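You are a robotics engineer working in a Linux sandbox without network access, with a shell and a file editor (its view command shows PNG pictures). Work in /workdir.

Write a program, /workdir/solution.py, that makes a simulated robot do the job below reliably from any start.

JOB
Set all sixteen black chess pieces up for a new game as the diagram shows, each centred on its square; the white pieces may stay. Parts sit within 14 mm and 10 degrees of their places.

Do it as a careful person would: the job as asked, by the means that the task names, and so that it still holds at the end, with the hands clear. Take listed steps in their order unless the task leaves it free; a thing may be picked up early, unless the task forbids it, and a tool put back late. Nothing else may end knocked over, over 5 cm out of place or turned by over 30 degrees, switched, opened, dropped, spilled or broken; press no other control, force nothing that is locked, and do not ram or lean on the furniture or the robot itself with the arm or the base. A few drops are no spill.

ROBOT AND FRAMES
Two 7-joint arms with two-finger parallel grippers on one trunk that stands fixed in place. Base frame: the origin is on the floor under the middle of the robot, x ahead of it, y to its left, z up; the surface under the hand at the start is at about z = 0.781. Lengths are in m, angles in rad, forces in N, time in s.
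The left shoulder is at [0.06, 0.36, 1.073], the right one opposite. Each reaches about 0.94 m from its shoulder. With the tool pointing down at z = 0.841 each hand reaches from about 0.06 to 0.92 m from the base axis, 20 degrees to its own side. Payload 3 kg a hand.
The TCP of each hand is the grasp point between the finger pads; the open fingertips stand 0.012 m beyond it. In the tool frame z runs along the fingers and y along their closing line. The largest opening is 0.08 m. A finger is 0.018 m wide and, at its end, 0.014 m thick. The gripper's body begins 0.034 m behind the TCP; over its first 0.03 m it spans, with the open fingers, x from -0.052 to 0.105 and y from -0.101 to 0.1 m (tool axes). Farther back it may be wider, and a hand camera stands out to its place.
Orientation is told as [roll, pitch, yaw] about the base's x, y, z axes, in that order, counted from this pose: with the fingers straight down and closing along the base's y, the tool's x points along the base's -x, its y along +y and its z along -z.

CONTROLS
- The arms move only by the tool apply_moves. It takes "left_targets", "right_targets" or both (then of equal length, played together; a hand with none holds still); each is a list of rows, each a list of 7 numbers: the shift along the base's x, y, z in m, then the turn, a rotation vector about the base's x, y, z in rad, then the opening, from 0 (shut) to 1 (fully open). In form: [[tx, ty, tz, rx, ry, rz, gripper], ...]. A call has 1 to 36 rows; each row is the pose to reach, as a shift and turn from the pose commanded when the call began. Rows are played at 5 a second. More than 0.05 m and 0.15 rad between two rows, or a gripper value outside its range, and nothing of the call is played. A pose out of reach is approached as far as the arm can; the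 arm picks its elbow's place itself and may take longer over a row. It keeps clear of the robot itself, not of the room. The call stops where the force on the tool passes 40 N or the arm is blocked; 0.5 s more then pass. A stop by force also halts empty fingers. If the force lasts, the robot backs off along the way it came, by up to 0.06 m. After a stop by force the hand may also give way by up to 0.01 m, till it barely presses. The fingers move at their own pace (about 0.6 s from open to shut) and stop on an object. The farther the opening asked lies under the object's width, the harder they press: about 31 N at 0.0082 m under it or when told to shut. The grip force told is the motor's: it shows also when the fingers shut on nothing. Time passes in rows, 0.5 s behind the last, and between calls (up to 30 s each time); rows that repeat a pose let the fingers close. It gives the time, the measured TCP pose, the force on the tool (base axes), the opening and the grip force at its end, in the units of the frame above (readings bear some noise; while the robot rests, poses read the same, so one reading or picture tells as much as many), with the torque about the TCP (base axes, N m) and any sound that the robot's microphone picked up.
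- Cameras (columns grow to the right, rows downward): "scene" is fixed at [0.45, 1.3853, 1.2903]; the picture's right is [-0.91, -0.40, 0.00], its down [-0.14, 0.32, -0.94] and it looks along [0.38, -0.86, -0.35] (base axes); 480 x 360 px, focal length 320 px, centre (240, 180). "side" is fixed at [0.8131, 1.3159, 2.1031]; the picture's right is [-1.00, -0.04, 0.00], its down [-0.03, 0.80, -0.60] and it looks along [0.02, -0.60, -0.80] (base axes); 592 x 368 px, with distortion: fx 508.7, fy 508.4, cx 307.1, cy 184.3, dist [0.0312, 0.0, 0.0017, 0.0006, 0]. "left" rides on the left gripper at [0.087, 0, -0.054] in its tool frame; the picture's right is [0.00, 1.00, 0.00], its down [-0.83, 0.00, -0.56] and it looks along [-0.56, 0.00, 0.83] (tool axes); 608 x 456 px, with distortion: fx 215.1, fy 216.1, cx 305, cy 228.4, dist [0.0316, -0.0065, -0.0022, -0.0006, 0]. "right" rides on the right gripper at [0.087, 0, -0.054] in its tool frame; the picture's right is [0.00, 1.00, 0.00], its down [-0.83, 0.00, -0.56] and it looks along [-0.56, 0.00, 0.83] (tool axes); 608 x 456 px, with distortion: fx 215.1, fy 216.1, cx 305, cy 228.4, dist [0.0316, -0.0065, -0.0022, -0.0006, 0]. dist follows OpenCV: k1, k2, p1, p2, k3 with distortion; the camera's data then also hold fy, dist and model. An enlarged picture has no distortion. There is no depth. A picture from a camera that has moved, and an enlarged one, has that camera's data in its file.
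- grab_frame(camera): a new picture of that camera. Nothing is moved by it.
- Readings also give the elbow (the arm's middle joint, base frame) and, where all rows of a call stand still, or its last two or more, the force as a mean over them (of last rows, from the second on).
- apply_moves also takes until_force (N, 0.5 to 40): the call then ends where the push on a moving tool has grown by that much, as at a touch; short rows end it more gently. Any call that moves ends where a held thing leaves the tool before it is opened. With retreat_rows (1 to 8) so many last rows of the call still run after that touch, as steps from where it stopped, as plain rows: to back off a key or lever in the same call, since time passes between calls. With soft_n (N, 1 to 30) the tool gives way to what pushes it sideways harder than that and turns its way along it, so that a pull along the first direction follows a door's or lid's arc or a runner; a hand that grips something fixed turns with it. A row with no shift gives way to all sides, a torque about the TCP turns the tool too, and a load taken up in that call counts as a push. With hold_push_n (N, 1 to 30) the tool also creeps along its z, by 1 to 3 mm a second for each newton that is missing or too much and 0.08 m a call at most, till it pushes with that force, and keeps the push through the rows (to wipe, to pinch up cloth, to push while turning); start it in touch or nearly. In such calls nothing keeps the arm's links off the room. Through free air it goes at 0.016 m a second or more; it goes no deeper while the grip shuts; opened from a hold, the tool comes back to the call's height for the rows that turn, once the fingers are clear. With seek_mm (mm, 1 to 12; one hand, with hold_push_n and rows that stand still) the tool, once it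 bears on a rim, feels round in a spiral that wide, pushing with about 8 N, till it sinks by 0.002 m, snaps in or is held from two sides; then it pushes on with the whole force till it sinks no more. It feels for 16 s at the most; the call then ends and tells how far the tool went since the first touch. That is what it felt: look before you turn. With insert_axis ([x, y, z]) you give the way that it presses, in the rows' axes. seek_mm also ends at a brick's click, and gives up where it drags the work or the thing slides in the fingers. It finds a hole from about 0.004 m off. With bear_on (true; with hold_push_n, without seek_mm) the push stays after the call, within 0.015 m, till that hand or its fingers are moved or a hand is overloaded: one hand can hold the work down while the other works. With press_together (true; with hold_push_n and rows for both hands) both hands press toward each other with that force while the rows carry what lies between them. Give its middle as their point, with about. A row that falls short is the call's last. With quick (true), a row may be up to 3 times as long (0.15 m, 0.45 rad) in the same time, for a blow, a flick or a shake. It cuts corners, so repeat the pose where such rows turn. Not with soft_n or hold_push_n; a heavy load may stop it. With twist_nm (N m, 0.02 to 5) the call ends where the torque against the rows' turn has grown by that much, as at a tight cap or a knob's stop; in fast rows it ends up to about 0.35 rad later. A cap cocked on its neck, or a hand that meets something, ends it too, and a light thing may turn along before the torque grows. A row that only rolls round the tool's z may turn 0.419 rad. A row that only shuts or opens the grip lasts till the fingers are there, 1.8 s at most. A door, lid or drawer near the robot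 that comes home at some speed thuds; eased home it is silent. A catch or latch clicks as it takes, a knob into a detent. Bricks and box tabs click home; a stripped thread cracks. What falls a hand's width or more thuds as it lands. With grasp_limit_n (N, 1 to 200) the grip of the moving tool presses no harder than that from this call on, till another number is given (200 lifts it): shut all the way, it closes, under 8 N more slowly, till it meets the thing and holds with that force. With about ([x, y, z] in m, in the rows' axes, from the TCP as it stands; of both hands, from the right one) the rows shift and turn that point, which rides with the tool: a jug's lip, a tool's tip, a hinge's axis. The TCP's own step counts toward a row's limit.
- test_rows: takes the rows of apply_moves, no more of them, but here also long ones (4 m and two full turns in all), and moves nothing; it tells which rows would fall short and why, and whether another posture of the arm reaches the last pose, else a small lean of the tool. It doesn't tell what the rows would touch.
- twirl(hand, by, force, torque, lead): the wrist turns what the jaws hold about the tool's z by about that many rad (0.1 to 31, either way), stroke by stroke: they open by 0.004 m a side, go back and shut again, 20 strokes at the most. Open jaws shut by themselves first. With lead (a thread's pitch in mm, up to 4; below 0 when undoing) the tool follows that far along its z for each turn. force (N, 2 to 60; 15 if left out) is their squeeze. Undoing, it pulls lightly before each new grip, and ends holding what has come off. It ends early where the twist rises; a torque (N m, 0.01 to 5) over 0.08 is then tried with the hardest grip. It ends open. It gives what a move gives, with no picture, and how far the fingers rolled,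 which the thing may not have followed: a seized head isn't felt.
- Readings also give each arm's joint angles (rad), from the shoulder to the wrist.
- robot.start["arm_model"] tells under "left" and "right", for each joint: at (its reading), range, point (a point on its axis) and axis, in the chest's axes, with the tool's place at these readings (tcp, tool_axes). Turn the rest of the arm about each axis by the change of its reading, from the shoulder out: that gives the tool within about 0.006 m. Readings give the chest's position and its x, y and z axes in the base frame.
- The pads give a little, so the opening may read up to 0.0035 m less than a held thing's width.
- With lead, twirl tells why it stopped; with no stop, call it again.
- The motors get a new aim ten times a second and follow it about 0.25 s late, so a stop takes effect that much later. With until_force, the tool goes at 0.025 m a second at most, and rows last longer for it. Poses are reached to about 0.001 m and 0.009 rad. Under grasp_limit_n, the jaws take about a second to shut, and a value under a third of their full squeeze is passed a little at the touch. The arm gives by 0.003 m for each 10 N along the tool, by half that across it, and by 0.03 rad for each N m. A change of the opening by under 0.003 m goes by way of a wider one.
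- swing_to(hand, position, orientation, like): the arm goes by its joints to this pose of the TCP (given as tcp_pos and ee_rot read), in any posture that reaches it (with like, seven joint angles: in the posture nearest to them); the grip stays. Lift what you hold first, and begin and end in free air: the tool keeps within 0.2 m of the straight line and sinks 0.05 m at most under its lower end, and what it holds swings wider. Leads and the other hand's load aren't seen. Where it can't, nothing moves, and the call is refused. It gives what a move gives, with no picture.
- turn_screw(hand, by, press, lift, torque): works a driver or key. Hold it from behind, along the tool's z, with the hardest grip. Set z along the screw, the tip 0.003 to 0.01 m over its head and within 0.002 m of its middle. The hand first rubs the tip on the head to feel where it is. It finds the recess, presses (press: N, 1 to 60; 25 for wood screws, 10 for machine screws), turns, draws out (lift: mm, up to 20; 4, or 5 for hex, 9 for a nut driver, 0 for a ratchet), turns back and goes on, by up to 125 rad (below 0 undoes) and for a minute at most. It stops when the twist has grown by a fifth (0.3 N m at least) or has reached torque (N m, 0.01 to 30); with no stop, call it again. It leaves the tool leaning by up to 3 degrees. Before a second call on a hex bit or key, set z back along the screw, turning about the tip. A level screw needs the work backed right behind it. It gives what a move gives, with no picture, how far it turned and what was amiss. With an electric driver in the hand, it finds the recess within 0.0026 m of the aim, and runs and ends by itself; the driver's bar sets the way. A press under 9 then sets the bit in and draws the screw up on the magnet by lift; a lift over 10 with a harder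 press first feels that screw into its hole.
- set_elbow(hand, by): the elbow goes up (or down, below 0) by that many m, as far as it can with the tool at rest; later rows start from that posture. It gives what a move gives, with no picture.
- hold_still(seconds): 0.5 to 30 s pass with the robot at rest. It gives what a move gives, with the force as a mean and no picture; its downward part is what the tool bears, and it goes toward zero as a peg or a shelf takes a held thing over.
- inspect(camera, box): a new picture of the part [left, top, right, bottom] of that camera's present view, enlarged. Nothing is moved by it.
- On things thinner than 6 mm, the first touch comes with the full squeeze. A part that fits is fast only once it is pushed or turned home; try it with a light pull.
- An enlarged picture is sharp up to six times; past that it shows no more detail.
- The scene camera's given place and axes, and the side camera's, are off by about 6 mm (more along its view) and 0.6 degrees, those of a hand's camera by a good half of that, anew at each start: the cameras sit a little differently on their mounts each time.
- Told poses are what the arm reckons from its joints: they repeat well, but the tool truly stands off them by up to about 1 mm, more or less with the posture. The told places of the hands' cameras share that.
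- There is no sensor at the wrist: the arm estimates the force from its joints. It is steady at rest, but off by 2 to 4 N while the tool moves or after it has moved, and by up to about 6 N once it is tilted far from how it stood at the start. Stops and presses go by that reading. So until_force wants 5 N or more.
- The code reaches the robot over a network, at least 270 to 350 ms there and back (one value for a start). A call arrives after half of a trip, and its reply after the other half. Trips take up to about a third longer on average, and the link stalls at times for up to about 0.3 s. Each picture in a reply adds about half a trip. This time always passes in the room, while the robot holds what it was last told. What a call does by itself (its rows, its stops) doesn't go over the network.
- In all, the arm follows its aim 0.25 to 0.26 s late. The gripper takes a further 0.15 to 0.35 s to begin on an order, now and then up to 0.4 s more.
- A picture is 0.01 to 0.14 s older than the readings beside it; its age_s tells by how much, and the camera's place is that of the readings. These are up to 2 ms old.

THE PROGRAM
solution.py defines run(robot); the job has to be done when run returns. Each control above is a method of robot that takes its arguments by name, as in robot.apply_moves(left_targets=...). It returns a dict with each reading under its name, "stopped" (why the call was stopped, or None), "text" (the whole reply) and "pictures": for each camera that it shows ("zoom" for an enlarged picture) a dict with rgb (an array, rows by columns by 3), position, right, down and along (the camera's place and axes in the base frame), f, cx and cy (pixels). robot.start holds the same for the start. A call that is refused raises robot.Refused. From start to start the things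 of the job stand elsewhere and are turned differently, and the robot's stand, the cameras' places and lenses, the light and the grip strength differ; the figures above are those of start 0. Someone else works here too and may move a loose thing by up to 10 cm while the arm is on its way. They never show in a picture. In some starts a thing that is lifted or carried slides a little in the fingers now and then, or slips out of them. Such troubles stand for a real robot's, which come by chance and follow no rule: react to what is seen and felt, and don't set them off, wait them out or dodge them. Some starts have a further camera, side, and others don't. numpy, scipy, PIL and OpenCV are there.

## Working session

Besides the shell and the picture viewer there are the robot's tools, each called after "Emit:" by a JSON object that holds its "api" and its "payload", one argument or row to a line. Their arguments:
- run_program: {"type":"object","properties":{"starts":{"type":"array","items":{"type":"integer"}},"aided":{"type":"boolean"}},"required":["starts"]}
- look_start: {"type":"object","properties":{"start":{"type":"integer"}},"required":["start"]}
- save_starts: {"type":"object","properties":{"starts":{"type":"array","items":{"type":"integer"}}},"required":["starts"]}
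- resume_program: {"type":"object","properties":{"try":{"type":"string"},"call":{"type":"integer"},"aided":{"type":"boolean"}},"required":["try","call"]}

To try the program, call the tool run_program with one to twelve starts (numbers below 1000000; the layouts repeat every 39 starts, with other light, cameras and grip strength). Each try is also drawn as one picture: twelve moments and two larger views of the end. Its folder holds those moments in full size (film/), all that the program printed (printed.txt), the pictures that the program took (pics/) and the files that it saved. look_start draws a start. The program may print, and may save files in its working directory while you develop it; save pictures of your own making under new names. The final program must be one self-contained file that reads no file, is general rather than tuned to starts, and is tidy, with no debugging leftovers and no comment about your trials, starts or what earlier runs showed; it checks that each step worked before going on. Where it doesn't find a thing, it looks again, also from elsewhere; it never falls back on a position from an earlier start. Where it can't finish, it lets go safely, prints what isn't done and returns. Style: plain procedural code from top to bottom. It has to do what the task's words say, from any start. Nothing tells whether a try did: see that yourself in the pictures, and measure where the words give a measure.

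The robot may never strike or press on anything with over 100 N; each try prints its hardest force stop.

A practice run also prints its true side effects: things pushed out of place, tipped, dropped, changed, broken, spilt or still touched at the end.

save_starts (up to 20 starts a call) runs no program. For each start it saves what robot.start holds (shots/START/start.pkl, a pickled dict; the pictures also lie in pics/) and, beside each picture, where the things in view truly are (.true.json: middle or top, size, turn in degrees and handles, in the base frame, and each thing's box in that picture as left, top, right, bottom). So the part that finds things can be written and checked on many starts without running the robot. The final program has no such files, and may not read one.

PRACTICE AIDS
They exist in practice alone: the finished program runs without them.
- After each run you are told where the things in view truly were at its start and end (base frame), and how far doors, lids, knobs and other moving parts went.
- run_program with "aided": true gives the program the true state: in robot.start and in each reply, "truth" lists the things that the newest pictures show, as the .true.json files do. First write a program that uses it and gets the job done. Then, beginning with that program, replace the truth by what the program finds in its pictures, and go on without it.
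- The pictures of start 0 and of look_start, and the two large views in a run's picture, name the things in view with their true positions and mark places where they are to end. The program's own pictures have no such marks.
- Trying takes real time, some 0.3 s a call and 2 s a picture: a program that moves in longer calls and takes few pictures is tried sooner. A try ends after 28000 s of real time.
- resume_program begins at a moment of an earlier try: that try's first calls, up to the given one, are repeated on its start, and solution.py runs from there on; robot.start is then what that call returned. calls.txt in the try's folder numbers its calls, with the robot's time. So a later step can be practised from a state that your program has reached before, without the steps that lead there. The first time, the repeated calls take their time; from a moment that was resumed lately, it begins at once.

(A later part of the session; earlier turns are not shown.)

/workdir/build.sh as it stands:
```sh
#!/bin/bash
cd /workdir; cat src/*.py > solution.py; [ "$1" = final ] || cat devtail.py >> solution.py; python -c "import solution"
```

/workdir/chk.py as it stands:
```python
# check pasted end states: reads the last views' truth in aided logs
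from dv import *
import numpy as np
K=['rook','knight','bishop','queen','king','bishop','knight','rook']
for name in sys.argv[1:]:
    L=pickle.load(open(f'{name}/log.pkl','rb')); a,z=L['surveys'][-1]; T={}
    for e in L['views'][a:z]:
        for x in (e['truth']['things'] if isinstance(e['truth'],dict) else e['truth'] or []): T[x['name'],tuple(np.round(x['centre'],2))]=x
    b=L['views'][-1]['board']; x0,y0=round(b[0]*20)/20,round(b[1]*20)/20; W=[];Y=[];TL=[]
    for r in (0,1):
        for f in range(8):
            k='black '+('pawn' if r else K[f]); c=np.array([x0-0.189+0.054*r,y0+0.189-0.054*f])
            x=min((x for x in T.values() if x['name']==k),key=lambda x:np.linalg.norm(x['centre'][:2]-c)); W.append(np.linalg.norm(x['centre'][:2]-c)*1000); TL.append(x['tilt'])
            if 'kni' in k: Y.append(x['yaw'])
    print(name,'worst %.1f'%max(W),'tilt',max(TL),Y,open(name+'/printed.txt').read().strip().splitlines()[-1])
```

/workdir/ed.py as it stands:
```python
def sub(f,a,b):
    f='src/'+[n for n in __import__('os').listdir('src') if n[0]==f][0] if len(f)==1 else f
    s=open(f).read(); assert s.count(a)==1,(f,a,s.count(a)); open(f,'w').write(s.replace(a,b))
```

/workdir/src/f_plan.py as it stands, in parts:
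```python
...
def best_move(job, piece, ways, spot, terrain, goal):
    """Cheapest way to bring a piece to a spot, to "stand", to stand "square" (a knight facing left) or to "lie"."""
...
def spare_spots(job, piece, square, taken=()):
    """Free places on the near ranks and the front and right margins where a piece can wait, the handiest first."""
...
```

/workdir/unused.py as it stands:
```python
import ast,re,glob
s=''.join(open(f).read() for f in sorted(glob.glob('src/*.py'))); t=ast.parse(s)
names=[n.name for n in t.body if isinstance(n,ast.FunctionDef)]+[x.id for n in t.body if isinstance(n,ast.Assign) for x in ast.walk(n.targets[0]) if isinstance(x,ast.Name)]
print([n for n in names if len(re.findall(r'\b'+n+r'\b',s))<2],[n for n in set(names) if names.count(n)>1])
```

```bash
cd /workdir; cat p1.py; ./build.sh; python unused.py; awk 'length>120{print FILENAME": "FNR}' src/*.py
```

```text
from dv import *
exec(src('a','b','c','d','e','f'))
np.set_printoptions(suppress=True,linewidth=200,precision=3)
WH=[('knight',82,82),('knight',72,-140),('pawn',-27,-82),('pawn',-76,-22),('pawn',135,-134),('pawn',135,134),('pawn',135,-80),('pawn',135,28)]
def setup(s):
    T=truth(s); ys=[t['centre'][1] for t in T]
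    from tr import load
    d=load(s); job={'reading':d,'mount':{h:np.zeros(6) for h in HANDS},'avoid':[],'set aside':[],'working':'right'}
    b=find_plate([make_view(job,h,d['pictures'][h]) for h in HANDS])[1]
    b=np.array([round(b[0]*20)/20,round(b[1]*20)/20,0.791,0]); job['board']=b; job['ground']=bare_ground(b); P=[]
    for t in T:
        k=t['name'][6:]; c=np.array(t['centre'])
        if t['tilt']>30:
            out=np.sign(c[1]-b[1])*np.pi/2 if abs(c[1]-b[1])>0.22 else np.pi
            hd=np.radians(t['yaw'])+(np.pi/2 if k in('king','rook') else np.pi/2)
            if np.cos(hd-out)<0: hd+=np.pi
            if np.cos(hd-out)<0.5: hd=out
            P.append(settled(b,lying_piece(b,k,'black',c,SHAPES[k]['height']/2,hd,np.pi/2)))
        else: P.append(make_piece(k,'black',[c[0],c[1],surface_z(b,c)],spin=np.radians(t['yaw'])))
    for k,x,y in WH: P.append(make_piece(k,'white',to_base(b,[x/1000,y/1000,0])))
    job['pieces']=P; return job
def show(job,m):
    p=m['piece']; b=job['board']; f=lambda v:(to_board(b,v[:3])[:2]*1000).round().astype(int).tolist()
    return f"{p['kind']:6s} {m['goal']:6s} {m['hand'][0]} {f(m['take'])}->{f(m['put'])} yaw {np.degrees(m['take'][3]):.0f}->{np.degrees(m['put'][3]):.0f} lean {np.degrees(m['take'][4]):.0f}->{np.degrees(m['put'][4]):.0f} open {m['opening']*1000:.0f} cost {m['cost']:.1f}"+(f" lift {1000*(m['route'][0,2]-m['take'][2]):.0f}" if 'route' in m else '')
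if __name__=='__main__':
  verbose=len(sys.argv)<4
  for s in map(int,sys.argv[1:]):
    job=setup(s); t=time.time(); M=[]
    for k in range(30):
        m=next_move(job)
        if not m: break
        m['route']=carry_route(m['hand'],m['take'],m['put'],m['opening'],in_frame(m['piece'],*frame_of(m['take'])),terrain_of(job,others(job,m['piece'])))[0]
        if verbose or is_lying(m['piece']) or m['goal']!='square': print('  ',show(job,m))
        M.append(m); job['pieces']=[outcome(m) if p is m['piece'] else p for p in job['pieces']]
    print(s,'moves',len(M),'left',[(p['kind'],is_lying(p)) for p,_ in unplaced(job)],'lifts',[int(1000*(m['route'][0,2]-m['take'][2])) for m in M if 'route' in m],'maxcost',round(max(m['cost'] for m in M),1),'t',round(time.time()-t))
['run'] []
src/f_plan.py: 418
```

```bash
cd /workdir; python - <<'E'
from ed import sub
sub('f','''        moves = (best_move(job, piece, ways, spot, terrain, "stand") for spot in spare_spots(job, piece, square, wanted))
''','''        spots = spare_spots(job, piece, square, wanted)
        moves = (best_move(job, piece, ways, spot, terrain, "stand") for spot in spots)
''')
E
./build.sh; (timeout 570 python p1.py $(seq 0 19) > o1.txt & timeout 570 python p1.py $(seq 20 38) > o2.txt; wait); cat o1.txt o2.txt | grep moves | sed 's/lifts \[.*\] max/max/' | tr '\n' ';'; echo; cat o1.txt o2.txt | grep -v moves | awk '{print $1,$2,$3}' | sort | uniq -c
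```

```text
0 moves 16 left [] maxcost 6.9 t 15;1 moves 18 left [] maxcost 15.6 t 26;2 moves 18 left [] maxcost 8.7 t 23;3 moves 17 left [] maxcost 8.9 t 18;4 moves 19 left [] maxcost 13.3 t 20;5 moves 17 left [] maxcost 13.8 t 20;6 moves 18 left [] maxcost 14.6 t 17;7 moves 19 left [] maxcost 9.5 t 19;8 moves 16 left [] maxcost 13.0 t 13;9 moves 16 left [] maxcost 7.1 t 15;10 moves 16 left [] maxcost 6.4 t 14;11 moves 16 left [] maxcost 7.2 t 14;12 moves 16 left [] maxcost 6.7 t 14;13 moves 18 left [] maxcost 13.9 t 18;14 moves 18 left [] maxcost 9.0 t 19;15 moves 16 left [] maxcost 6.9 t 15;16 moves 16 left [] maxcost 6.8 t 14;17 moves 18 left [] maxcost 8.1 t 16;18 moves 16 left [] maxcost 7.0 t 15;19 moves 16 left [] maxcost 6.7 t 14;20 moves 19 left [] maxcost 8.7 t 21;21 moves 18 left [] maxcost 8.7 t 21;22 moves 20 left [] maxcost 12.4 t 24;23 moves 18 left [] maxcost 14.6 t 17;24 moves 16 left [] maxcost 6.0 t 13;25 moves 18 left [] maxcost 8.9 t 21;26 moves 18 left [] maxcost 8.6 t 19;27 moves 16 left [] maxcost 6.5 t 13;28 moves 16 left [] maxcost 7.3 t 13;29 moves 16 left [] maxcost 9.4 t 14;30 moves 18 left [] maxcost 13.6 t 17;31 moves 16 left [] maxcost 8.7 t 14;32 moves 17 left [] maxcost 7.5 t 14;33 moves 17 left [] maxcost 9.6 t 19;34 moves 16 left [] maxcost 7.1 t 14;35 moves 16 left [] maxcost 8.5 t 13;36 moves 18 left [] maxcost 9.1 t 21;37 moves 18 left [] maxcost 9.5 t 19;38 moves 16 left [] maxcost 5.2 t 16;
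      3 king lie r
      1 king stand l
      6 king stand r
      2 knight lie l
      1 knight stand l
      1 knight stand r
      5 pawn lie l
      3 pawn lie r
      2 pawn stand l
     16 pawn stand r
      6 rook lie r
      8 rook stand l
      3 rook stand r
```

Emit:
{"api": "run_program", "payload": {
  "starts": [57,62,52,64,79,82,83,84,91,100,101,108],
  "aided": true
}}

```text
start 57: the program ran to its end; ended at 577 s after 252 calls; force stops 0; side effects: none; picture: runs/018_start57/film.png
truly, at the start (base frame, m): black rook middle [0.781, 0.015, 0.818], turned -81.0 degrees; black knight middle [0.77, 0.142, 0.82], turned -86.0 degrees; black bishop middle [0.828, -0.034, 0.824], turned 12.0 degrees; black queen middle [0.83, -0.094, 0.829], turned -82.0 degrees; black king middle [0.594, 0.059, 0.834], turned 127.0 degrees; black bishop middle [0.681, -0.132, 0.824], turned 18.0 degrees; black knight middle [0.717, -0.182, 0.82], turned -9.0 degrees; black rook middle [0.539, -0.073, 0.794], turned 68.0 degrees; black pawn middle [0.71, 0.144, 0.813], turned -96.0 degrees; black pawn middle [0.703, 0.09, 0.813], turned -87.0 degrees; black pawn middle [0.722, 0.03, 0.813], turned -82.0 degrees; black pawn middle [0.711, -0.025, 0.813], turned -87.0 degrees; black pawn middle [0.783, -0.071, 0.813], turned -94.0 degrees; black pawn middle [0.792, -0.252, 0.813], turned -102.0 degrees; black pawn middle [0.79, -0.184, 0.813], turned -80.0 degrees; black pawn middle [0.701, -0.251, 0.813], turned -84.0 degrees
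truly, at the end (base frame, m): black rook middle [0.611, 0.138, 0.818], turned -96.0 degrees; black knight middle [0.612, 0.087, 0.82], turned 88.0 degrees; black bishop middle [0.612, 0.03, 0.824], turned -33.0 degrees; black queen middle [0.613, -0.025, 0.829], turned -112.0 degrees; black king middle [0.61, -0.077, 0.834], turned 126.0 degrees; black bishop middle [0.612, -0.131, 0.824], turned 18.0 degrees; black knight middle [0.611, -0.185, 0.82], turned 90.0 degrees; black rook middle [0.612, -0.241, 0.818], turned 109.0 degrees; black pawn middle [0.665, 0.14, 0.813], turned -96.0 degrees; black pawn middle [0.665, 0.085, 0.813], turned -87.0 degrees; black pawn middle [0.664, 0.03, 0.813], turned -81.0 degrees; black pawn middle [0.664, -0.023, 0.813], turned -87.0 degrees; black pawn middle [0.665, -0.076, 0.813], turned 116.0 degrees; black pawn middle [0.664, -0.24, 0.813], turned -111.0 degrees; black pawn middle [0.665, -0.132, 0.813], turned -20.0 degrees; black pawn middle [0.665, -0.189, 0.814], turned -85.0 degrees
All sixteen black pieces stand on their squares.
surveys 3 moves 20 failed 1 sounds 0 stops 2 elbow 1.1319 swings 0

start 62: the program ran to its end; ended at 603 s after 259 calls; force stops 0; side effects: none; picture: runs/018_start62/film.png
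truly, at the start (base frame, m): black rook middle [0.784, -0.026, 0.818], turned -77.0 degrees; black knight middle [0.791, 0.175, 0.792], turned -168.0 degrees; black bishop middle [0.84, -0.067, 0.824], turned 81.0 degrees; black queen middle [0.829, -0.123, 0.829], turned -80.0 degrees; black king middle [0.592, 0.035, 0.834], turned 52.0 degrees; black bishop middle [0.654, -0.194, 0.824], turned -87.0 degrees; black knight middle [0.709, -0.233, 0.82], turned -37.0 degrees; black rook middle [0.606, -0.106, 0.818], turned -101.0 degrees; black pawn middle [0.691, 0.078, 0.813], turned 151.0 degrees; black pawn middle [0.747, 0.049, 0.813], turned -143.0 degrees; black pawn middle [0.703, -0.018, 0.813], turned -65.0 degrees; black pawn middle [0.702, -0.067, 0.813], turned -96.0 degrees; black pawn middle [0.783, -0.113, 0.813], turned -90.0 degrees; black pawn middle [0.773, -0.289, 0.813], turned -97.0 degrees; black pawn middle [0.792, -0.239, 0.813], turned -70.0 degrees; black pawn middle [0.7, -0.364, 0.791], turned 168.0 degrees
truly, at the end (base frame, m): black rook middle [0.612, 0.088, 0.818], turned -92.0 degrees; black knight middle [0.611, -0.231, 0.82], turned 88.0 degrees; black bishop middle [0.612, -0.02, 0.824], turned 21.0 degrees; black queen middle [0.613, -0.074, 0.829], turned -20.0 degrees; black king middle [0.612, -0.128, 0.834], turned 51.0 degrees; black bishop middle [0.612, -0.182, 0.824], turned -87.0 degrees; black knight middle [0.612, 0.037, 0.82], turned 90.0 degrees; black rook middle [0.612, -0.29, 0.818], turned -101.0 degrees; black pawn middle [0.666, 0.088, 0.813], turned 151.0 degrees; black pawn middle [0.665, 0.035, 0.813], turned -143.0 degrees; black pawn middle [0.664, -0.021, 0.813], turned -63.0 degrees; black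 pawn middle [0.665, -0.074, 0.813], turned -97.0 degrees; black pawn middle [0.666, -0.127, 0.813], turned -91.0 degrees; black pawn middle [0.668, -0.237, 0.814], turned -66.0 degrees; black pawn middle [0.666, -0.182, 0.813], turned -85.0 degrees; black pawn middle [0.665, -0.29, 0.813], turned 96.0 degrees
All sixteen black pieces stand on their squares.
surveys 3 moves 20 failed 0 sounds 0 stops 0 elbow 1.0871 swings 0

start 52: the program ran to its end; ended at 506 s after 218 calls; force stops 0; side effects: none; picture: runs/018_start52/film.png
truly, at the start (base frame, m): black rook middle [0.768, 0.06, 0.818], turned 93.0 degrees; black knight middle [0.786, 0.284, 0.797], turned 33.0 degrees; black bishop middle [0.818, 0.032, 0.824], turned 8.0 degrees; black queen middle [0.838, -0.029, 0.829], turned -129.0 degrees; black king middle [0.641, 0.125, 0.834], turned 91.0 degrees; black bishop middle [0.677, -0.074, 0.824], turned -89.0 degrees; black knight middle [0.701, -0.133, 0.82], turned -19.0 degrees; black rook middle [0.613, -0.055, 0.818], turned -39.0 degrees; black pawn middle [0.708, 0.177, 0.813], turned 161.0 degrees; black pawn middle [0.723, 0.128, 0.813], turned -78.0 degrees; black pawn middle [0.699, 0.083, 0.813], turned -95.0 degrees; black pawn middle [0.705, 0.034, 0.813], turned -78.0 degrees; black pawn middle [0.783, -0.026, 0.813], turned -108.0 degrees; black pawn middle [0.785, -0.206, 0.813], turned 65.0 degrees; black pawn middle [0.766, -0.151, 0.813], turned -75.0 degrees; black pawn middle [0.719, -0.189, 0.813], turned -90.0 degrees
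truly, at the end (base frame, m): black rook middle [0.611, 0.187, 0.818], turned 48.0 degrees; black knight middle [0.611, 0.137, 0.82], turned 91.0 degrees; black bishop middle [0.612, 0.08, 0.824], turned -67.0 degrees; black queen middle [0.612, 0.028, 0.829], turned -39.0 degrees; black king middle [0.611, -0.027, 0.834], turned 91.0 degrees; black bishop middle [0.612, -0.08, 0.824], turned -89.0 degrees; black knight middle [0.611, -0.132, 0.82], turned 91.0 degrees; black rook middle [0.612, -0.189, 0.818], turned -39.0 degrees; black pawn middle [0.664, 0.189, 0.813], turned 161.0 degrees; black pawn middle [0.664, 0.135, 0.813], turned -78.0 degrees; black pawn middle [0.665, 0.08, 0.813], turned -95.0 degrees; black pawn middle [0.665, 0.027, 0.813], turned -62.0 degrees; black pawn middle [0.665, -0.028, 0.813], turned 178.0 degrees; black pawn middle [0.666, -0.189, 0.813], turned 68.0 degrees; black pawn middle [0.666, -0.081, 0.813], turned -75.0 degrees; black pawn middle [0.665, -0.132, 0.814], turned -89.0 degrees
All sixteen black pieces stand on their squares.
surveys 2 moves 18 failed 0 sounds 0 stops 0 elbow 1.138 swings 0

start 64: the program ran to its end; ended at 620 s after 260 calls; force stops 0; side effects: none; picture: runs/018_start64/film.png
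truly, at the start (base frame, m): black rook middle [0.796, 0.106, 0.818], turned 118.0 degrees; black knight middle [0.794, 0.209, 0.82], turned -149.0 degrees; black bishop middle [0.804, 0.037, 0.824], turned 125.0 degrees; black queen middle [0.842, -0.047, 0.829], turned -61.0 degrees; black king middle [0.505, 0.105, 0.786], turned -129.0 degrees; black bishop middle [0.645, -0.084, 0.824], turned -131.0 degrees; black knight middle [0.728, -0.143, 0.82], turned 111.0 degrees; black rook middle [0.536, -0.022, 0.793], turned -114.0 degrees; black pawn middle [0.736, 0.2, 0.813], turned -87.0 degrees; black pawn middle [0.707, 0.128, 0.813], turned -88.0 degrees; black pawn middle [0.7, 0.077, 0.813], turned -91.0 degrees; black pawn middle [0.721, 0.037, 0.813], turned -88.0 degrees; black pawn middle [0.78, -0.032, 0.813], turned -82.0 degrees; black pawn middle [0.753, -0.26, 0.791], turned 166.0 degrees; black pawn middle [0.793, -0.138, 0.813], turned -114.0 degrees; black pawn middle [0.687, -0.206, 0.813], turned 176.0 degrees
truly, at the end (base frame, m): black rook middle [0.609, 0.186, 0.818], turned 58.0 degrees; black knight middle [0.61, 0.136, 0.82], turned 90.0 degrees; black bishop middle [0.612, 0.08, 0.824], turned 170.0 degrees; black queen middle [0.61, 0.028, 0.829], turned 29.0 degrees; black king middle [0.609, -0.03, 0.834], turned -67.0 degrees; black bishop middle [0.612, -0.083, 0.824], turned -131.0 degrees; black knight middle [0.611, -0.136, 0.82], turned 87.0 degrees; black rook middle [0.612, -0.19, 0.818], turned 48.0 degrees; black pawn middle [0.664, 0.189, 0.813], turned -91.0 degrees; black pawn middle [0.663, 0.135, 0.813], turned -88.0 degrees; black pawn middle [0.664, 0.081, 0.813], turned -92.0 degrees; black pawn middle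 [0.663, 0.026, 0.813], turned -88.0 degrees; black pawn middle [0.664, -0.028, 0.813], turned 39.0 degrees; black pawn middle [0.666, -0.191, 0.813], turned 87.0 degrees; black pawn middle [0.664, -0.08, 0.813], turned -144.0 degrees; black pawn middle [0.668, -0.135, 0.814], turned 175.0 degrees
All sixteen black pieces stand on their squares.
surveys 3 moves 20 failed 1 sounds 0 stops 1 elbow 1.1509 swings 0

start 79: the program ran to its end; ended at 586 s after 245 calls; force stops 0; side effects: none; picture: runs/018_start79/film.png
truly, at the start (base frame, m): black rook middle [0.799, 0.089, 0.818], turned -124.0 degrees; black knight middle [0.791, 0.163, 0.82], turned -23.0 degrees; black bishop middle [0.839, 0.026, 0.824], turned 16.0 degrees; black queen middle [0.839, -0.025, 0.829], turned -102.0 degrees; black king middle [0.593, 0.133, 0.834], turned -84.0 degrees; black bishop middle [0.671, -0.057, 0.824], turned -45.0 degrees; black knight middle [0.702, -0.12, 0.82], turned -26.0 degrees; black rook middle [0.584, -0.049, 0.818], turned 135.0 degrees; black pawn middle [0.692, 0.262, 0.791], turned 169.0 degrees; black pawn middle [0.687, 0.167, 0.813], turned 31.0 degrees; black pawn middle [0.705, 0.089, 0.813], turned -97.0 degrees; black pawn middle [0.713, 0.041, 0.813], turned -71.0 degrees; black pawn middle [0.783, -0.035, 0.813], turned -88.0 degrees; black pawn middle [0.75, -0.197, 0.813], turned 114.0 degrees; black pawn middle [0.775, -0.134, 0.813], turned -65.0 degrees; black pawn middle [0.703, -0.187, 0.813], turned -23.0 degrees
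truly, at the end (base frame, m): black rook middle [0.61, 0.189, 0.818], turned 146.0 degrees; black knight middle [0.611, 0.137, 0.82], turned 90.0 degrees; black bishop middle [0.609, 0.081, 0.824], turned -75.0 degrees; black queen middle [0.61, 0.026, 0.829], turned -27.0 degrees; black king middle [0.611, -0.026, 0.834], turned -84.0 degrees; black bishop middle [0.612, -0.083, 0.824], turned -45.0 degrees; black knight middle [0.611, -0.133, 0.82], turned 90.0 degrees; black rook middle [0.611, -0.189, 0.818], turned 120.0 degrees; black pawn middle [0.666, 0.134, 0.813], turned 42.0 degrees; black pawn middle [0.666, 0.188, 0.813], turned 31.0 degrees; black pawn middle [0.666, 0.08, 0.813], turned -81.0 degrees; black pawn middle [0.666, 0.026, 0.813], turned -71.0 degrees; black pawn middle [0.665, -0.028, 0.813], turned 17.0 degrees; black pawn middle [0.666, -0.19, 0.813], turned 114.0 degrees; black pawn middle [0.666, -0.083, 0.813], turned -35.0 degrees; black pawn middle [0.668, -0.135, 0.814], turned -23.0 degrees
All sixteen black pieces stand on their squares.
surveys 3 moves 19 failed 1 sounds 0 stops 1 elbow 1.1121 swings 1

start 82: the program ran to its end; ended at 539 s after 233 calls; force stops 0; side effects: none; picture: runs/018_start82/film.png
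truly, at the start (base frame, m): black rook middle [0.805, 0.213, 0.818], turned 144.0 degrees; black knight middle [0.8, 0.284, 0.82], turned 107.0 degrees; black bishop middle [0.813, 0.124, 0.824], turned -8.0 degrees; black queen middle [0.859, 0.042, 0.829], turned 40.0 degrees; black king middle [0.52, 0.208, 0.793], turned -98.0 degrees; black bishop middle [0.685, 0.029, 0.824], turned -175.0 degrees; black knight middle [0.701, -0.042, 0.82], turned -1.0 degrees; black rook middle [0.642, 0.1, 0.818], turned -74.0 degrees; black pawn middle [0.735, 0.357, 0.791], turned -179.0 degrees; black pawn middle [0.692, 0.25, 0.813], turned 56.0 degrees; black pawn middle [0.719, 0.175, 0.813], turned -89.0 degrees; black pawn middle [0.719, 0.127, 0.813], turned -91.0 degrees; black pawn middle [0.779, 0.07, 0.813], turned -62.0 degrees; black pawn middle [0.788, -0.11, 0.813], turned 81.0 degrees; black pawn middle [0.753, -0.043, 0.813], turned -107.0 degrees; black pawn middle [0.706, -0.101, 0.813], turned -84.0 degrees
truly, at the end (base frame, m): black rook middle [0.611, 0.287, 0.818], turned 114.0 degrees; black knight middle [0.612, 0.236, 0.82], turned 89.0 degrees; black bishop middle [0.613, 0.18, 0.824], turned 67.0 degrees; black queen middle [0.611, 0.126, 0.829], turned -35.0 degrees; black king middle [0.612, 0.073, 0.834], turned -94.0 degrees; black bishop middle [0.611, 0.019, 0.824], turned -175.0 degrees; black knight middle [0.612, -0.033, 0.82], turned 93.0 degrees; black rook middle [0.61, -0.089, 0.818], turned -73.0 degrees; black pawn middle [0.666, 0.072, 0.813], turned 34.0 degrees; black pawn middle [0.665, 0.288, 0.813], turned 56.0 degrees; black pawn middle [0.665, 0.233, 0.813], turned -90.0 degrees; black pawn middle [0.666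, 0.181, 0.813], turned -151.0 degrees; black pawn middle [0.667, 0.126, 0.813], turned -31.0 degrees; black pawn middle [0.667, -0.09, 0.813], turned 81.0 degrees; black pawn middle [0.666, 0.019, 0.813], turned -107.0 degrees; black pawn middle [0.668, -0.034, 0.814], turned -83.0 degrees
All sixteen black pieces stand on their squares.
surveys 2 moves 19 failed 0 sounds 0 stops 1 elbow 1.1239 swings 0

start 83: the program ran to its end; ended at 514 s after 216 calls; force stops 0; side effects: none; picture: runs/018_start83/film.png
truly, at the start (base frame, m): black rook middle [0.776, 0.202, 0.818], turned -115.0 degrees; black knight middle [0.803, 0.276, 0.82], turned -148.0 degrees; black bishop middle [0.842, 0.132, 0.824], turned 1.0 degrees; black queen middle [0.836, 0.079, 0.829], turned -62.0 degrees; black king middle [0.616, 0.264, 0.834], turned 31.0 degrees; black bishop middle [0.654, 0.02, 0.824], turned -79.0 degrees; black knight middle [0.724, -0.018, 0.82], turned -10.0 degrees; black rook middle [0.591, 0.066, 0.818], turned 92.0 degrees; black pawn middle [0.705, 0.361, 0.791], turned 174.0 degrees; black pawn middle [0.714, 0.255, 0.813], turned -92.0 degrees; black pawn middle [0.717, 0.183, 0.813], turned -80.0 degrees; black pawn middle [0.713, 0.139, 0.813], turned -97.0 degrees; black pawn middle [0.772, 0.091, 0.813], turned -80.0 degrees; black pawn middle [0.807, -0.157, 0.791], turned -24.0 degrees; black pawn middle [0.779, -0.03, 0.813], turned -85.0 degrees; black pawn middle [0.732, -0.093, 0.813], turned -87.0 degrees
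truly, at the end (base frame, m): black rook middle [0.612, 0.288, 0.818], turned -115.0 degrees; black knight middle [0.612, 0.237, 0.82], turned 89.0 degrees; black bishop middle [0.612, 0.18, 0.824], turned -74.0 degrees; black queen middle [0.61, 0.126, 0.829], turned -137.0 degrees; black king middle [0.612, 0.072, 0.834], turned 31.0 degrees; black bishop middle [0.612, 0.018, 0.824], turned -79.0 degrees; black knight middle [0.611, -0.032, 0.82], turned 92.0 degrees; black rook middle [0.611, -0.09, 0.818], turned 91.0 degrees; black pawn middle [0.665, 0.073, 0.813], turned 34.0 degrees; black pawn middle [0.665, 0.29, 0.813], turned -92.0 degrees; black pawn middle [0.665, 0.234, 0.813], turned -65.0 degrees; black pawn middle [0.666, 0.181, 0.813], turned -113.0 degrees; black pawn middle [0.666, 0.127, 0.813], turned -80.0 degrees; black pawn middle [0.664, -0.088, 0.813], turned -102.0 degrees; black pawn middle [0.665, 0.019, 0.813], turned -10.0 degrees; black pawn middle [0.668, -0.034, 0.814], turned -86.0 degrees
All sixteen black pieces stand on their squares.
surveys 2 moves 17 failed 0 sounds 0 stops 0 elbow 1.121 swings 0

start 84: the program ran to its end; ended at 527 s after 222 calls; force stops 0; side effects: none; picture: runs/018_start84/film.png
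truly, at the start (base frame, m): black rook middle [0.778, 0.172, 0.818], turned -80.0 degrees; black knight middle [0.789, 0.262, 0.82], turned -107.0 degrees; black bishop middle [0.843, 0.117, 0.824], turned 11.0 degrees; black queen middle [0.839, 0.058, 0.829], turned -87.0 degrees; black king middle [0.611, 0.221, 0.834], turned -89.0 degrees; black bishop middle [0.661, 0.033, 0.824], turned -84.0 degrees; black knight middle [0.694, -0.042, 0.82], turned -163.0 degrees; black rook middle [0.544, 0.043, 0.793], turned -109.0 degrees; black pawn middle [0.697, 0.312, 0.813], turned -156.0 degrees; black pawn middle [0.724, 0.258, 0.813], turned -13.0 degrees; black pawn middle [0.715, 0.185, 0.813], turned 133.0 degrees; black pawn middle [0.714, 0.127, 0.813], turned -91.0 degrees; black pawn middle [0.78, 0.093, 0.813], turned -98.0 degrees; black pawn middle [0.792, -0.162, 0.791], turned -26.0 degrees; black pawn middle [0.751, -0.041, 0.813], turned 88.0 degrees; black pawn middle [0.693, -0.107, 0.813], turned -159.0 degrees
truly, at the end (base frame, m): black rook middle [0.611, 0.289, 0.818], turned -80.0 degrees; black knight middle [0.611, 0.237, 0.82], turned 89.0 degrees; black bishop middle [0.609, 0.182, 0.824], turned -64.0 degrees; black queen middle [0.61, 0.127, 0.829], turned -178.0 degrees; black king middle [0.612, 0.073, 0.834], turned -89.0 degrees; black bishop middle [0.612, 0.019, 0.824], turned -85.0 degrees; black knight middle [0.611, -0.033, 0.82], turned 91.0 degrees; black rook middle [0.611, -0.089, 0.818], turned -74.0 degrees; black pawn middle [0.666, 0.289, 0.813], turned -156.0 degrees; black pawn middle [0.666, 0.235, 0.813], turned -29.0 degrees; black pawn middle [0.664, 0.18, 0.813], turned 133.0 degrees; black pawn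 middle [0.665, 0.125, 0.813], turned -91.0 degrees; black pawn middle [0.663, 0.072, 0.813], turned -143.0 degrees; black pawn middle [0.666, -0.089, 0.813], turned -108.0 degrees; black pawn middle [0.665, 0.018, 0.813], turned 88.0 degrees; black pawn middle [0.667, -0.031, 0.814], turned -159.0 degrees
All sixteen black pieces stand on their squares.
surveys 2 moves 18 failed 0 sounds 0 stops 1 elbow 1.1441 swings 0

start 91: the program ran to its end; ended at 578 s after 249 calls; force stops 0; side effects: none; picture: runs/018_start91/film.png
truly, at the start (base frame, m): black rook middle [0.768, 0.06, 0.818], turned 93.0 degrees; black knight middle [0.786, 0.284, 0.797], turned 33.0 degrees; black bishop middle [0.818, 0.032, 0.824], turned 8.0 degrees; black queen middle [0.838, -0.029, 0.829], turned -129.0 degrees; black king middle [0.641, 0.125, 0.834], turned 91.0 degrees; black bishop middle [0.677, -0.074, 0.824], turned -89.0 degrees; black knight middle [0.701, -0.133, 0.82], turned -19.0 degrees; black rook middle [0.613, -0.055, 0.818], turned -39.0 degrees; black pawn middle [0.708, 0.177, 0.813], turned 161.0 degrees; black pawn middle [0.723, 0.128, 0.813], turned -78.0 degrees; black pawn middle [0.699, 0.083, 0.813], turned -95.0 degrees; black pawn middle [0.705, 0.034, 0.813], turned -78.0 degrees; black pawn middle [0.783, -0.026, 0.813], turned -108.0 degrees; black pawn middle [0.785, -0.206, 0.813], turned 65.0 degrees; black pawn middle [0.766, -0.151, 0.813], turned -75.0 degrees; black pawn middle [0.719, -0.189, 0.813], turned -90.0 degrees
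truly, at the end (base frame, m): black rook middle [0.611, 0.187, 0.818], turned 47.0 degrees; black knight middle [0.612, 0.134, 0.82], turned 91.0 degrees; black bishop middle [0.61, 0.079, 0.824], turned -67.0 degrees; black queen middle [0.612, 0.028, 0.829], turned -39.0 degrees; black king middle [0.611, -0.026, 0.834], turned 91.0 degrees; black bishop middle [0.611, -0.081, 0.824], turned -88.0 degrees; black knight middle [0.611, -0.131, 0.82], turned 92.0 degrees; black rook middle [0.612, -0.188, 0.818], turned -39.0 degrees; black pawn middle [0.664, 0.189, 0.813], turned 160.0 degrees; black pawn middle [0.666, 0.133, 0.813], turned -78.0 degrees; black pawn middle [0.665, 0.079, 0.813], turned -96.0 degrees; black pawn middle [0.664, 0.027, 0.813], turned -62.0 degrees; black pawn middle [0.665, -0.027, 0.813], turned 102.0 degrees; black pawn middle [0.667, -0.19, 0.813], turned 65.0 degrees; black pawn middle [0.666, -0.08, 0.813], turned -76.0 degrees; black pawn middle [0.668, -0.134, 0.814], turned -90.0 degrees
All sixteen black pieces stand on their squares.
surveys 3 moves 19 failed 0 sounds 0 stops 0 elbow 1.137 swings 1

start 100: the program ran to its end; ended at 580 s after 242 calls; force stops 0; side effects: none; picture: runs/018_start100/film.png
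truly, at the start (base frame, m): black rook middle [0.778, 0.137, 0.818], turned -82.0 degrees; black knight middle [0.791, 0.244, 0.82], turned -86.0 degrees; black bishop middle [0.83, 0.106, 0.824], turned 143.0 degrees; black queen middle [0.859, 0.044, 0.829], turned 115.0 degrees; black king middle [0.521, 0.197, 0.793], turned 95.0 degrees; black bishop middle [0.656, -0.041, 0.824], turned -103.0 degrees; black knight middle [0.705, -0.106, 0.82], turned 143.0 degrees; black rook middle [0.637, 0.02, 0.818], turned 8.0 degrees; black pawn middle [0.713, 0.312, 0.791], turned -165.0 degrees; black pawn middle [0.706, 0.195, 0.813], turned -49.0 degrees; black pawn middle [0.7, 0.121, 0.813], turned -101.0 degrees; black pawn middle [0.75, 0.077, 0.813], turned -28.0 degrees; black pawn middle [0.788, 0.015, 0.813], turned -85.0 degrees; black pawn middle [0.782, -0.141, 0.813], turned -91.0 degrees; black pawn middle [0.777, -0.087, 0.813], turned -72.0 degrees; black pawn middle [0.722, -0.214, 0.791], turned 7.0 degrees
truly, at the end (base frame, m): black rook middle [0.611, 0.238, 0.818], turned -82.0 degrees; black knight middle [0.611, 0.186, 0.82], turned 90.0 degrees; black bishop middle [0.611, 0.129, 0.824], turned 82.0 degrees; black queen middle [0.611, 0.075, 0.829], turned 55.0 degrees; black king middle [0.612, 0.022, 0.834], turned 4.0 degrees; black bishop middle [0.611, -0.031, 0.824], turned -103.0 degrees; black knight middle [0.61, -0.084, 0.82], turned 90.0 degrees; black rook middle [0.611, -0.14, 0.818], turned 8.0 degrees; black pawn middle [0.665, -0.089, 0.814], turned 169.0 degrees; black pawn middle [0.665, 0.237, 0.813], turned -50.0 degrees; black pawn middle [0.664, 0.184, 0.813], turned -101.0 degrees; black pawn middle [0.665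, 0.13, 0.813], turned -28.0 degrees; black pawn middle [0.664, 0.077, 0.813], turned 169.0 degrees; black pawn middle [0.666, -0.032, 0.813], turned -76.0 degrees; black pawn middle [0.666, 0.022, 0.813], turned -88.0 degrees; black pawn middle [0.667, -0.141, 0.813], turned -173.0 degrees
All sixteen black pieces stand on their squares.
surveys 2 moves 20 failed 0 sounds 0 stops 0 elbow 1.1239 swings 0

start 101: the program ran to its end; ended at 545 s after 241 calls; force stops 0; side effects: none; picture: runs/018_start101/film.png
truly, at the start (base frame, m): black rook middle [0.784, -0.026, 0.818], turned -77.0 degrees; black knight middle [0.791, 0.175, 0.792], turned -168.0 degrees; black bishop middle [0.84, -0.067, 0.824], turned 81.0 degrees; black queen middle [0.829, -0.122, 0.829], turned -80.0 degrees; black king middle [0.592, 0.035, 0.834], turned 52.0 degrees; black bishop middle [0.654, -0.194, 0.824], turned -87.0 degrees; black knight middle [0.709, -0.233, 0.82], turned -37.0 degrees; black rook middle [0.606, -0.106, 0.818], turned -101.0 degrees; black pawn middle [0.691, 0.078, 0.813], turned 151.0 degrees; black pawn middle [0.747, 0.049, 0.813], turned -143.0 degrees; black pawn middle [0.703, -0.018, 0.813], turned -65.0 degrees; black pawn middle [0.702, -0.066, 0.813], turned -96.0 degrees; black pawn middle [0.783, -0.113, 0.813], turned -90.0 degrees; black pawn middle [0.773, -0.289, 0.813], turned -97.0 degrees; black pawn middle [0.792, -0.239, 0.813], turned -70.0 degrees; black pawn middle [0.7, -0.364, 0.791], turned 168.0 degrees
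truly, at the end (base frame, m): black rook middle [0.611, 0.088, 0.818], turned -138.0 degrees; black knight middle [0.611, -0.23, 0.82], turned 92.0 degrees; black bishop middle [0.609, -0.019, 0.824], turned 21.0 degrees; black queen middle [0.612, -0.073, 0.829], turned -111.0 degrees; black king middle [0.611, -0.129, 0.834], turned 51.0 degrees; black bishop middle [0.611, -0.181, 0.824], turned -87.0 degrees; black knight middle [0.611, 0.04, 0.82], turned 88.0 degrees; black rook middle [0.612, -0.29, 0.818], turned -101.0 degrees; black pawn middle [0.664, 0.087, 0.813], turned 151.0 degrees; black pawn middle [0.666, 0.035, 0.813], turned -143.0 degrees; black pawn middle [0.666, -0.02, 0.813], turned -71.0 degrees; black pawn middle [0.665, -0.074, 0.813], turned -96.0 degrees; black pawn middle [0.666, -0.125, 0.813], turned -90.0 degrees; black pawn middle [0.663, -0.237, 0.814], turned -97.0 degrees; black pawn middle [0.666, -0.181, 0.813], turned -70.0 degrees; black pawn middle [0.665, -0.289, 0.813], turned 101.0 degrees
All sixteen black pieces stand on their squares.
surveys 3 moves 19 failed 1 sounds 0 stops 0 elbow 1.1061 swings 0

start 108: the program ran to its end; ended at 607 s after 260 calls; force stops 0; side effects: none; picture: runs/018_start108/film.png
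truly, at the start (base frame, m): black rook middle [0.774, 0.059, 0.818], turned 44.0 degrees; black knight middle [0.769, 0.212, 0.82], turned -177.0 degrees; black bishop middle [0.84, 0.018, 0.824], turned -2.0 degrees; black queen middle [0.837, -0.033, 0.829], turned -90.0 degrees; black king middle [0.616, 0.125, 0.834], turned -121.0 degrees; black bishop middle [0.636, -0.074, 0.824], turned -25.0 degrees; black knight middle [0.696, -0.13, 0.82], turned 3.0 degrees; black rook middle [0.531, -0.051, 0.793], turned -63.0 degrees; black pawn middle [0.702, 0.267, 0.791], turned 38.0 degrees; black pawn middle [0.692, 0.164, 0.813], turned 145.0 degrees; black pawn middle [0.701, 0.076, 0.813], turned 171.0 degrees; black pawn middle [0.703, 0.027, 0.813], turned -89.0 degrees; black pawn middle [0.778, -0.016, 0.813], turned -9.0 degrees; black pawn middle [0.759, -0.203, 0.813], turned -96.0 degrees; black pawn middle [0.788, -0.135, 0.813], turned -78.0 degrees; black pawn middle [0.71, -0.198, 0.813], turned 159.0 degrees
truly, at the end (base frame, m): black rook middle [0.61, 0.189, 0.818], turned -16.0 degrees; black knight middle [0.61, 0.138, 0.82], turned 86.0 degrees; black bishop middle [0.61, 0.082, 0.824], turned -93.0 degrees; black queen middle [0.612, 0.026, 0.829], turned -45.0 degrees; black king middle [0.613, -0.025, 0.834], turned -121.0 degrees; black bishop middle [0.612, -0.081, 0.824], turned -25.0 degrees; black knight middle [0.611, -0.133, 0.82], turned 87.0 degrees; black rook middle [0.611, -0.19, 0.818], turned -108.0 degrees; black pawn middle [0.666, -0.188, 0.813], turned -49.0 degrees; black pawn middle [0.667, 0.188, 0.813], turned 145.0 degrees; black pawn middle [0.666, 0.136, 0.813], turned 170.0 degrees; black pawn middle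 [0.667, 0.08, 0.813], turned -89.0 degrees; black pawn middle [0.666, 0.028, 0.813], turned -84.0 degrees; black pawn middle [0.669, -0.134, 0.814], turned -96.0 degrees; black pawn middle [0.666, -0.028, 0.813], turned -153.0 degrees; black pawn middle [0.666, -0.079, 0.813], turned 159.0 degrees
All sixteen black pieces stand on their squares.
surveys 3 moves 20 failed 0 sounds 0 stops 1 elbow 1.1279 swings 0
```

```bash
cd /workdir; python chk.py runs/018_* | cut -c1-160; grep -B4 "FAILED\|SWING" runs/018_*/dev.txt | grep -v "^--" | grep "STOP\|SWING\|False\|FAILED" | cut -c1-250; grep -n "start\b" exp_fall.py | head; sed -n 235,236p runs/016_start57/calls.txt
```

```text
runs/018_start100 worst 4.0 tilt 5 [90.0, 90.0] surveys 2 moves 20 failed 0 sounds 0 stops 0 elbow 1.1239 swings 0
runs/018_start101 worst 5.0 tilt 6 [88.0, 92.0] surveys 3 moves 19 failed 1 sounds 0 stops 0 elbow 1.1061 swings 0
runs/018_start108 worst 4.1 tilt 5 [86.0, 87.0] surveys 3 moves 20 failed 0 sounds 0 stops 1 elbow 1.1279 swings 0
runs/018_start52 worst 3.0 tilt 6 [91.0, 91.0] surveys 2 moves 18 failed 0 sounds 0 stops 0 elbow 1.138 swings 0
runs/018_start57 worst 4.0 tilt 5 [88.0, 90.0] surveys 3 moves 20 failed 1 sounds 0 stops 2 elbow 1.1319 swings 0
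runs/018_start62 worst 4.0 tilt 6 [90.0, 88.0] surveys 3 moves 20 failed 0 sounds 0 stops 0 elbow 1.0871 swings 0
runs/018_start64 worst 3.6 tilt 6 [90.0, 87.0] surveys 3 moves 20 failed 1 sounds 0 stops 1 elbow 1.1509 swings 0
runs/018_start79 worst 3.0 tilt 5 [90.0, 90.0] surveys 3 moves 19 failed 1 sounds 0 stops 1 elbow 1.1121 swings 1
runs/018_start82 worst 3.2 tilt 6 [89.0, 93.0] surveys 2 moves 19 failed 0 sounds 0 stops 1 elbow 1.1239 swings 0
runs/018_start83 worst 3.2 tilt 5 [89.0, 92.0] surveys 2 moves 17 failed 0 sounds 0 stops 0 elbow 1.121 swings 0
runs/018_start84 worst 4.5 tilt 5 [89.0, 91.0] surveys 2 moves 18 failed 0 sounds 0 stops 1 elbow 1.1441 swings 0
runs/018_start91 worst 4.0 tilt 5 [91.0, 92.0] surveys 3 moves 19 failed 0 sounds 0 stops 0 elbow 1.137 swings 1
runs/018_start101/dev.txt-    pick False err [-0.  -0.3  0.3] [ 0.3 -0. ] gap 0.0 exp 14.8 F [-0.3, -1.1, 1.8] q [ 0.33  0.87  0.21  1.41 -0.21  0.88 -0.98]
runs/018_start101/dev.txt:[238s #99]   FAILED
runs/018_start57/dev.txt-[311s #133]     STOP stopped in row 12 (right hand): the held thing left the tool; the commanded pose is now the measured one
runs/018_start57/dev.txt-[311s #133]     travel False right stopped stopped in row 12 (right hand): the held thing left the tool; the commanded pose is now the measured one at [ 0.671 -0.24   0.845 -0.523  0.004] goal [ 0.665 -0.24   0.844 -0.524  0.
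runs/018_start57/dev.txt:[312s #134]   FAILED
runs/018_start64/dev.txt-    pick False err [-0.6  0.3 -0.1] [0.5 0.1] gap 0.0 exp 14.8 F [0.6, 1.9, -1.0] q [-0.4   1.01  0.79  1.48 -0.6   1.04 -1.85]
runs/018_start64/dev.txt:[324s #132]   FAILED
runs/018_start79/dev.txt-    confirm v22 False shift [0.4 0. ] purity 0.95 stray 285 bpawn [-113.3, 167.2, 0.0] tilt 0  TRUE black pawn d [-0.1 -0.5  0. ] yaw 31.0 tilt 0
runs/018_start79/dev.txt:[210s #89]   FAILED
runs/018_start79/dev.txt-[495s #208]     travel False left stopped stopped in row 7 (left hand): the force on the tool changed by as much as was asked; the commanded pose now lies on the row's line, as far along as the tool got at [ 0.611  0.081  0.8
runs/018_start79/dev.txt:[507s #214]     SWING True right [-1.52  0.57  1.19  1.93 -0.61  1.07 -0.07] [-0.53  0.25  0.08  1.96 -0.02  0.93 -0.45]
runs/018_start91/dev.txt:[508s #218]     SWING True left [-2.6  -0.52  2.01  1.93  0.55  1.05 -0.82] [-0.52  0.25  0.06  1.96 -0.01  0.93 -0.46]
4:    survey(job); b = job["board"]; rng = np.random.default_rng(int(abs(job["robot"].start["left_tcp_pos"][0]) * 1e4))
235 535.2 s inspect
236 556.5 s set_elbow
```

```bash
cd /workdir && ls && cat build.sh && wc -l src/* && ./build.sh final && wc -l solution.py && python unused.py
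```

```text
build.sh
cal0.py
cal9.npy
chk.py
devtail.py
dv.py
e1.py
e2.py
e3.py
e4.py
e5.py
e6.py
e7.py
e8.py
ed.py
exlib.py
exp_fall.py
exp_grips.py
exp_swing.py
exp_table.py
fl.sh
gr.py
k1.py
k2.py
k3.py
k4.py
knight.npy
knights.pkl
kshape.pkl
lying.pkl
m.png
mont.py
mv.py
o1.py
o1.txt
o2.txt
ortho.py
p1.py
p2.py
p3.py
pics
prof.py
q1.py
q10.py
q11.py
q12.py
q13.py
q14.py
q15.py
q16.py
q17.py
q18.py
q19.py
q2.py
q20.py
q21.py
q22.py
q23.py
q24.py
q25.py
q26.py
q27.py
q28.py
q29.py
q3.py
q30.py
q31.py
q32.py
q33.py
q34.py
q35.py
q36.py
q37.py
q4.py
q5.py
q6.py
q7.py
q8.py
q9.py
runs
shots
solution.py
src
src_v1
src_v2
src_v3
src_v4
src_v5
st.py
start0
t1.py
t10.py
t11.py
t12.py
t13.py
t14.py
t15.py
t16.py
t2.py
t3.py
t4.py
t5.py
t6.py
t7.py
t8.py
t9.py
tr.py
unused.py
v
view.py
#!/bin/bash
cd /workdir; cat src/*.py > solution.py; [ "$1" = final ] || cat devtail.py >> solution.py; python -c "import solution"
  178 src/a_base.py
   68 src/b_calib.py
  125 src/c_shapes.py
  349 src/d_detect.py
   60 src/e_arm.py
  440 src/f_plan.py
  302 src/g_act.py
 1522 total
1522 solution.py
['run'] []
```

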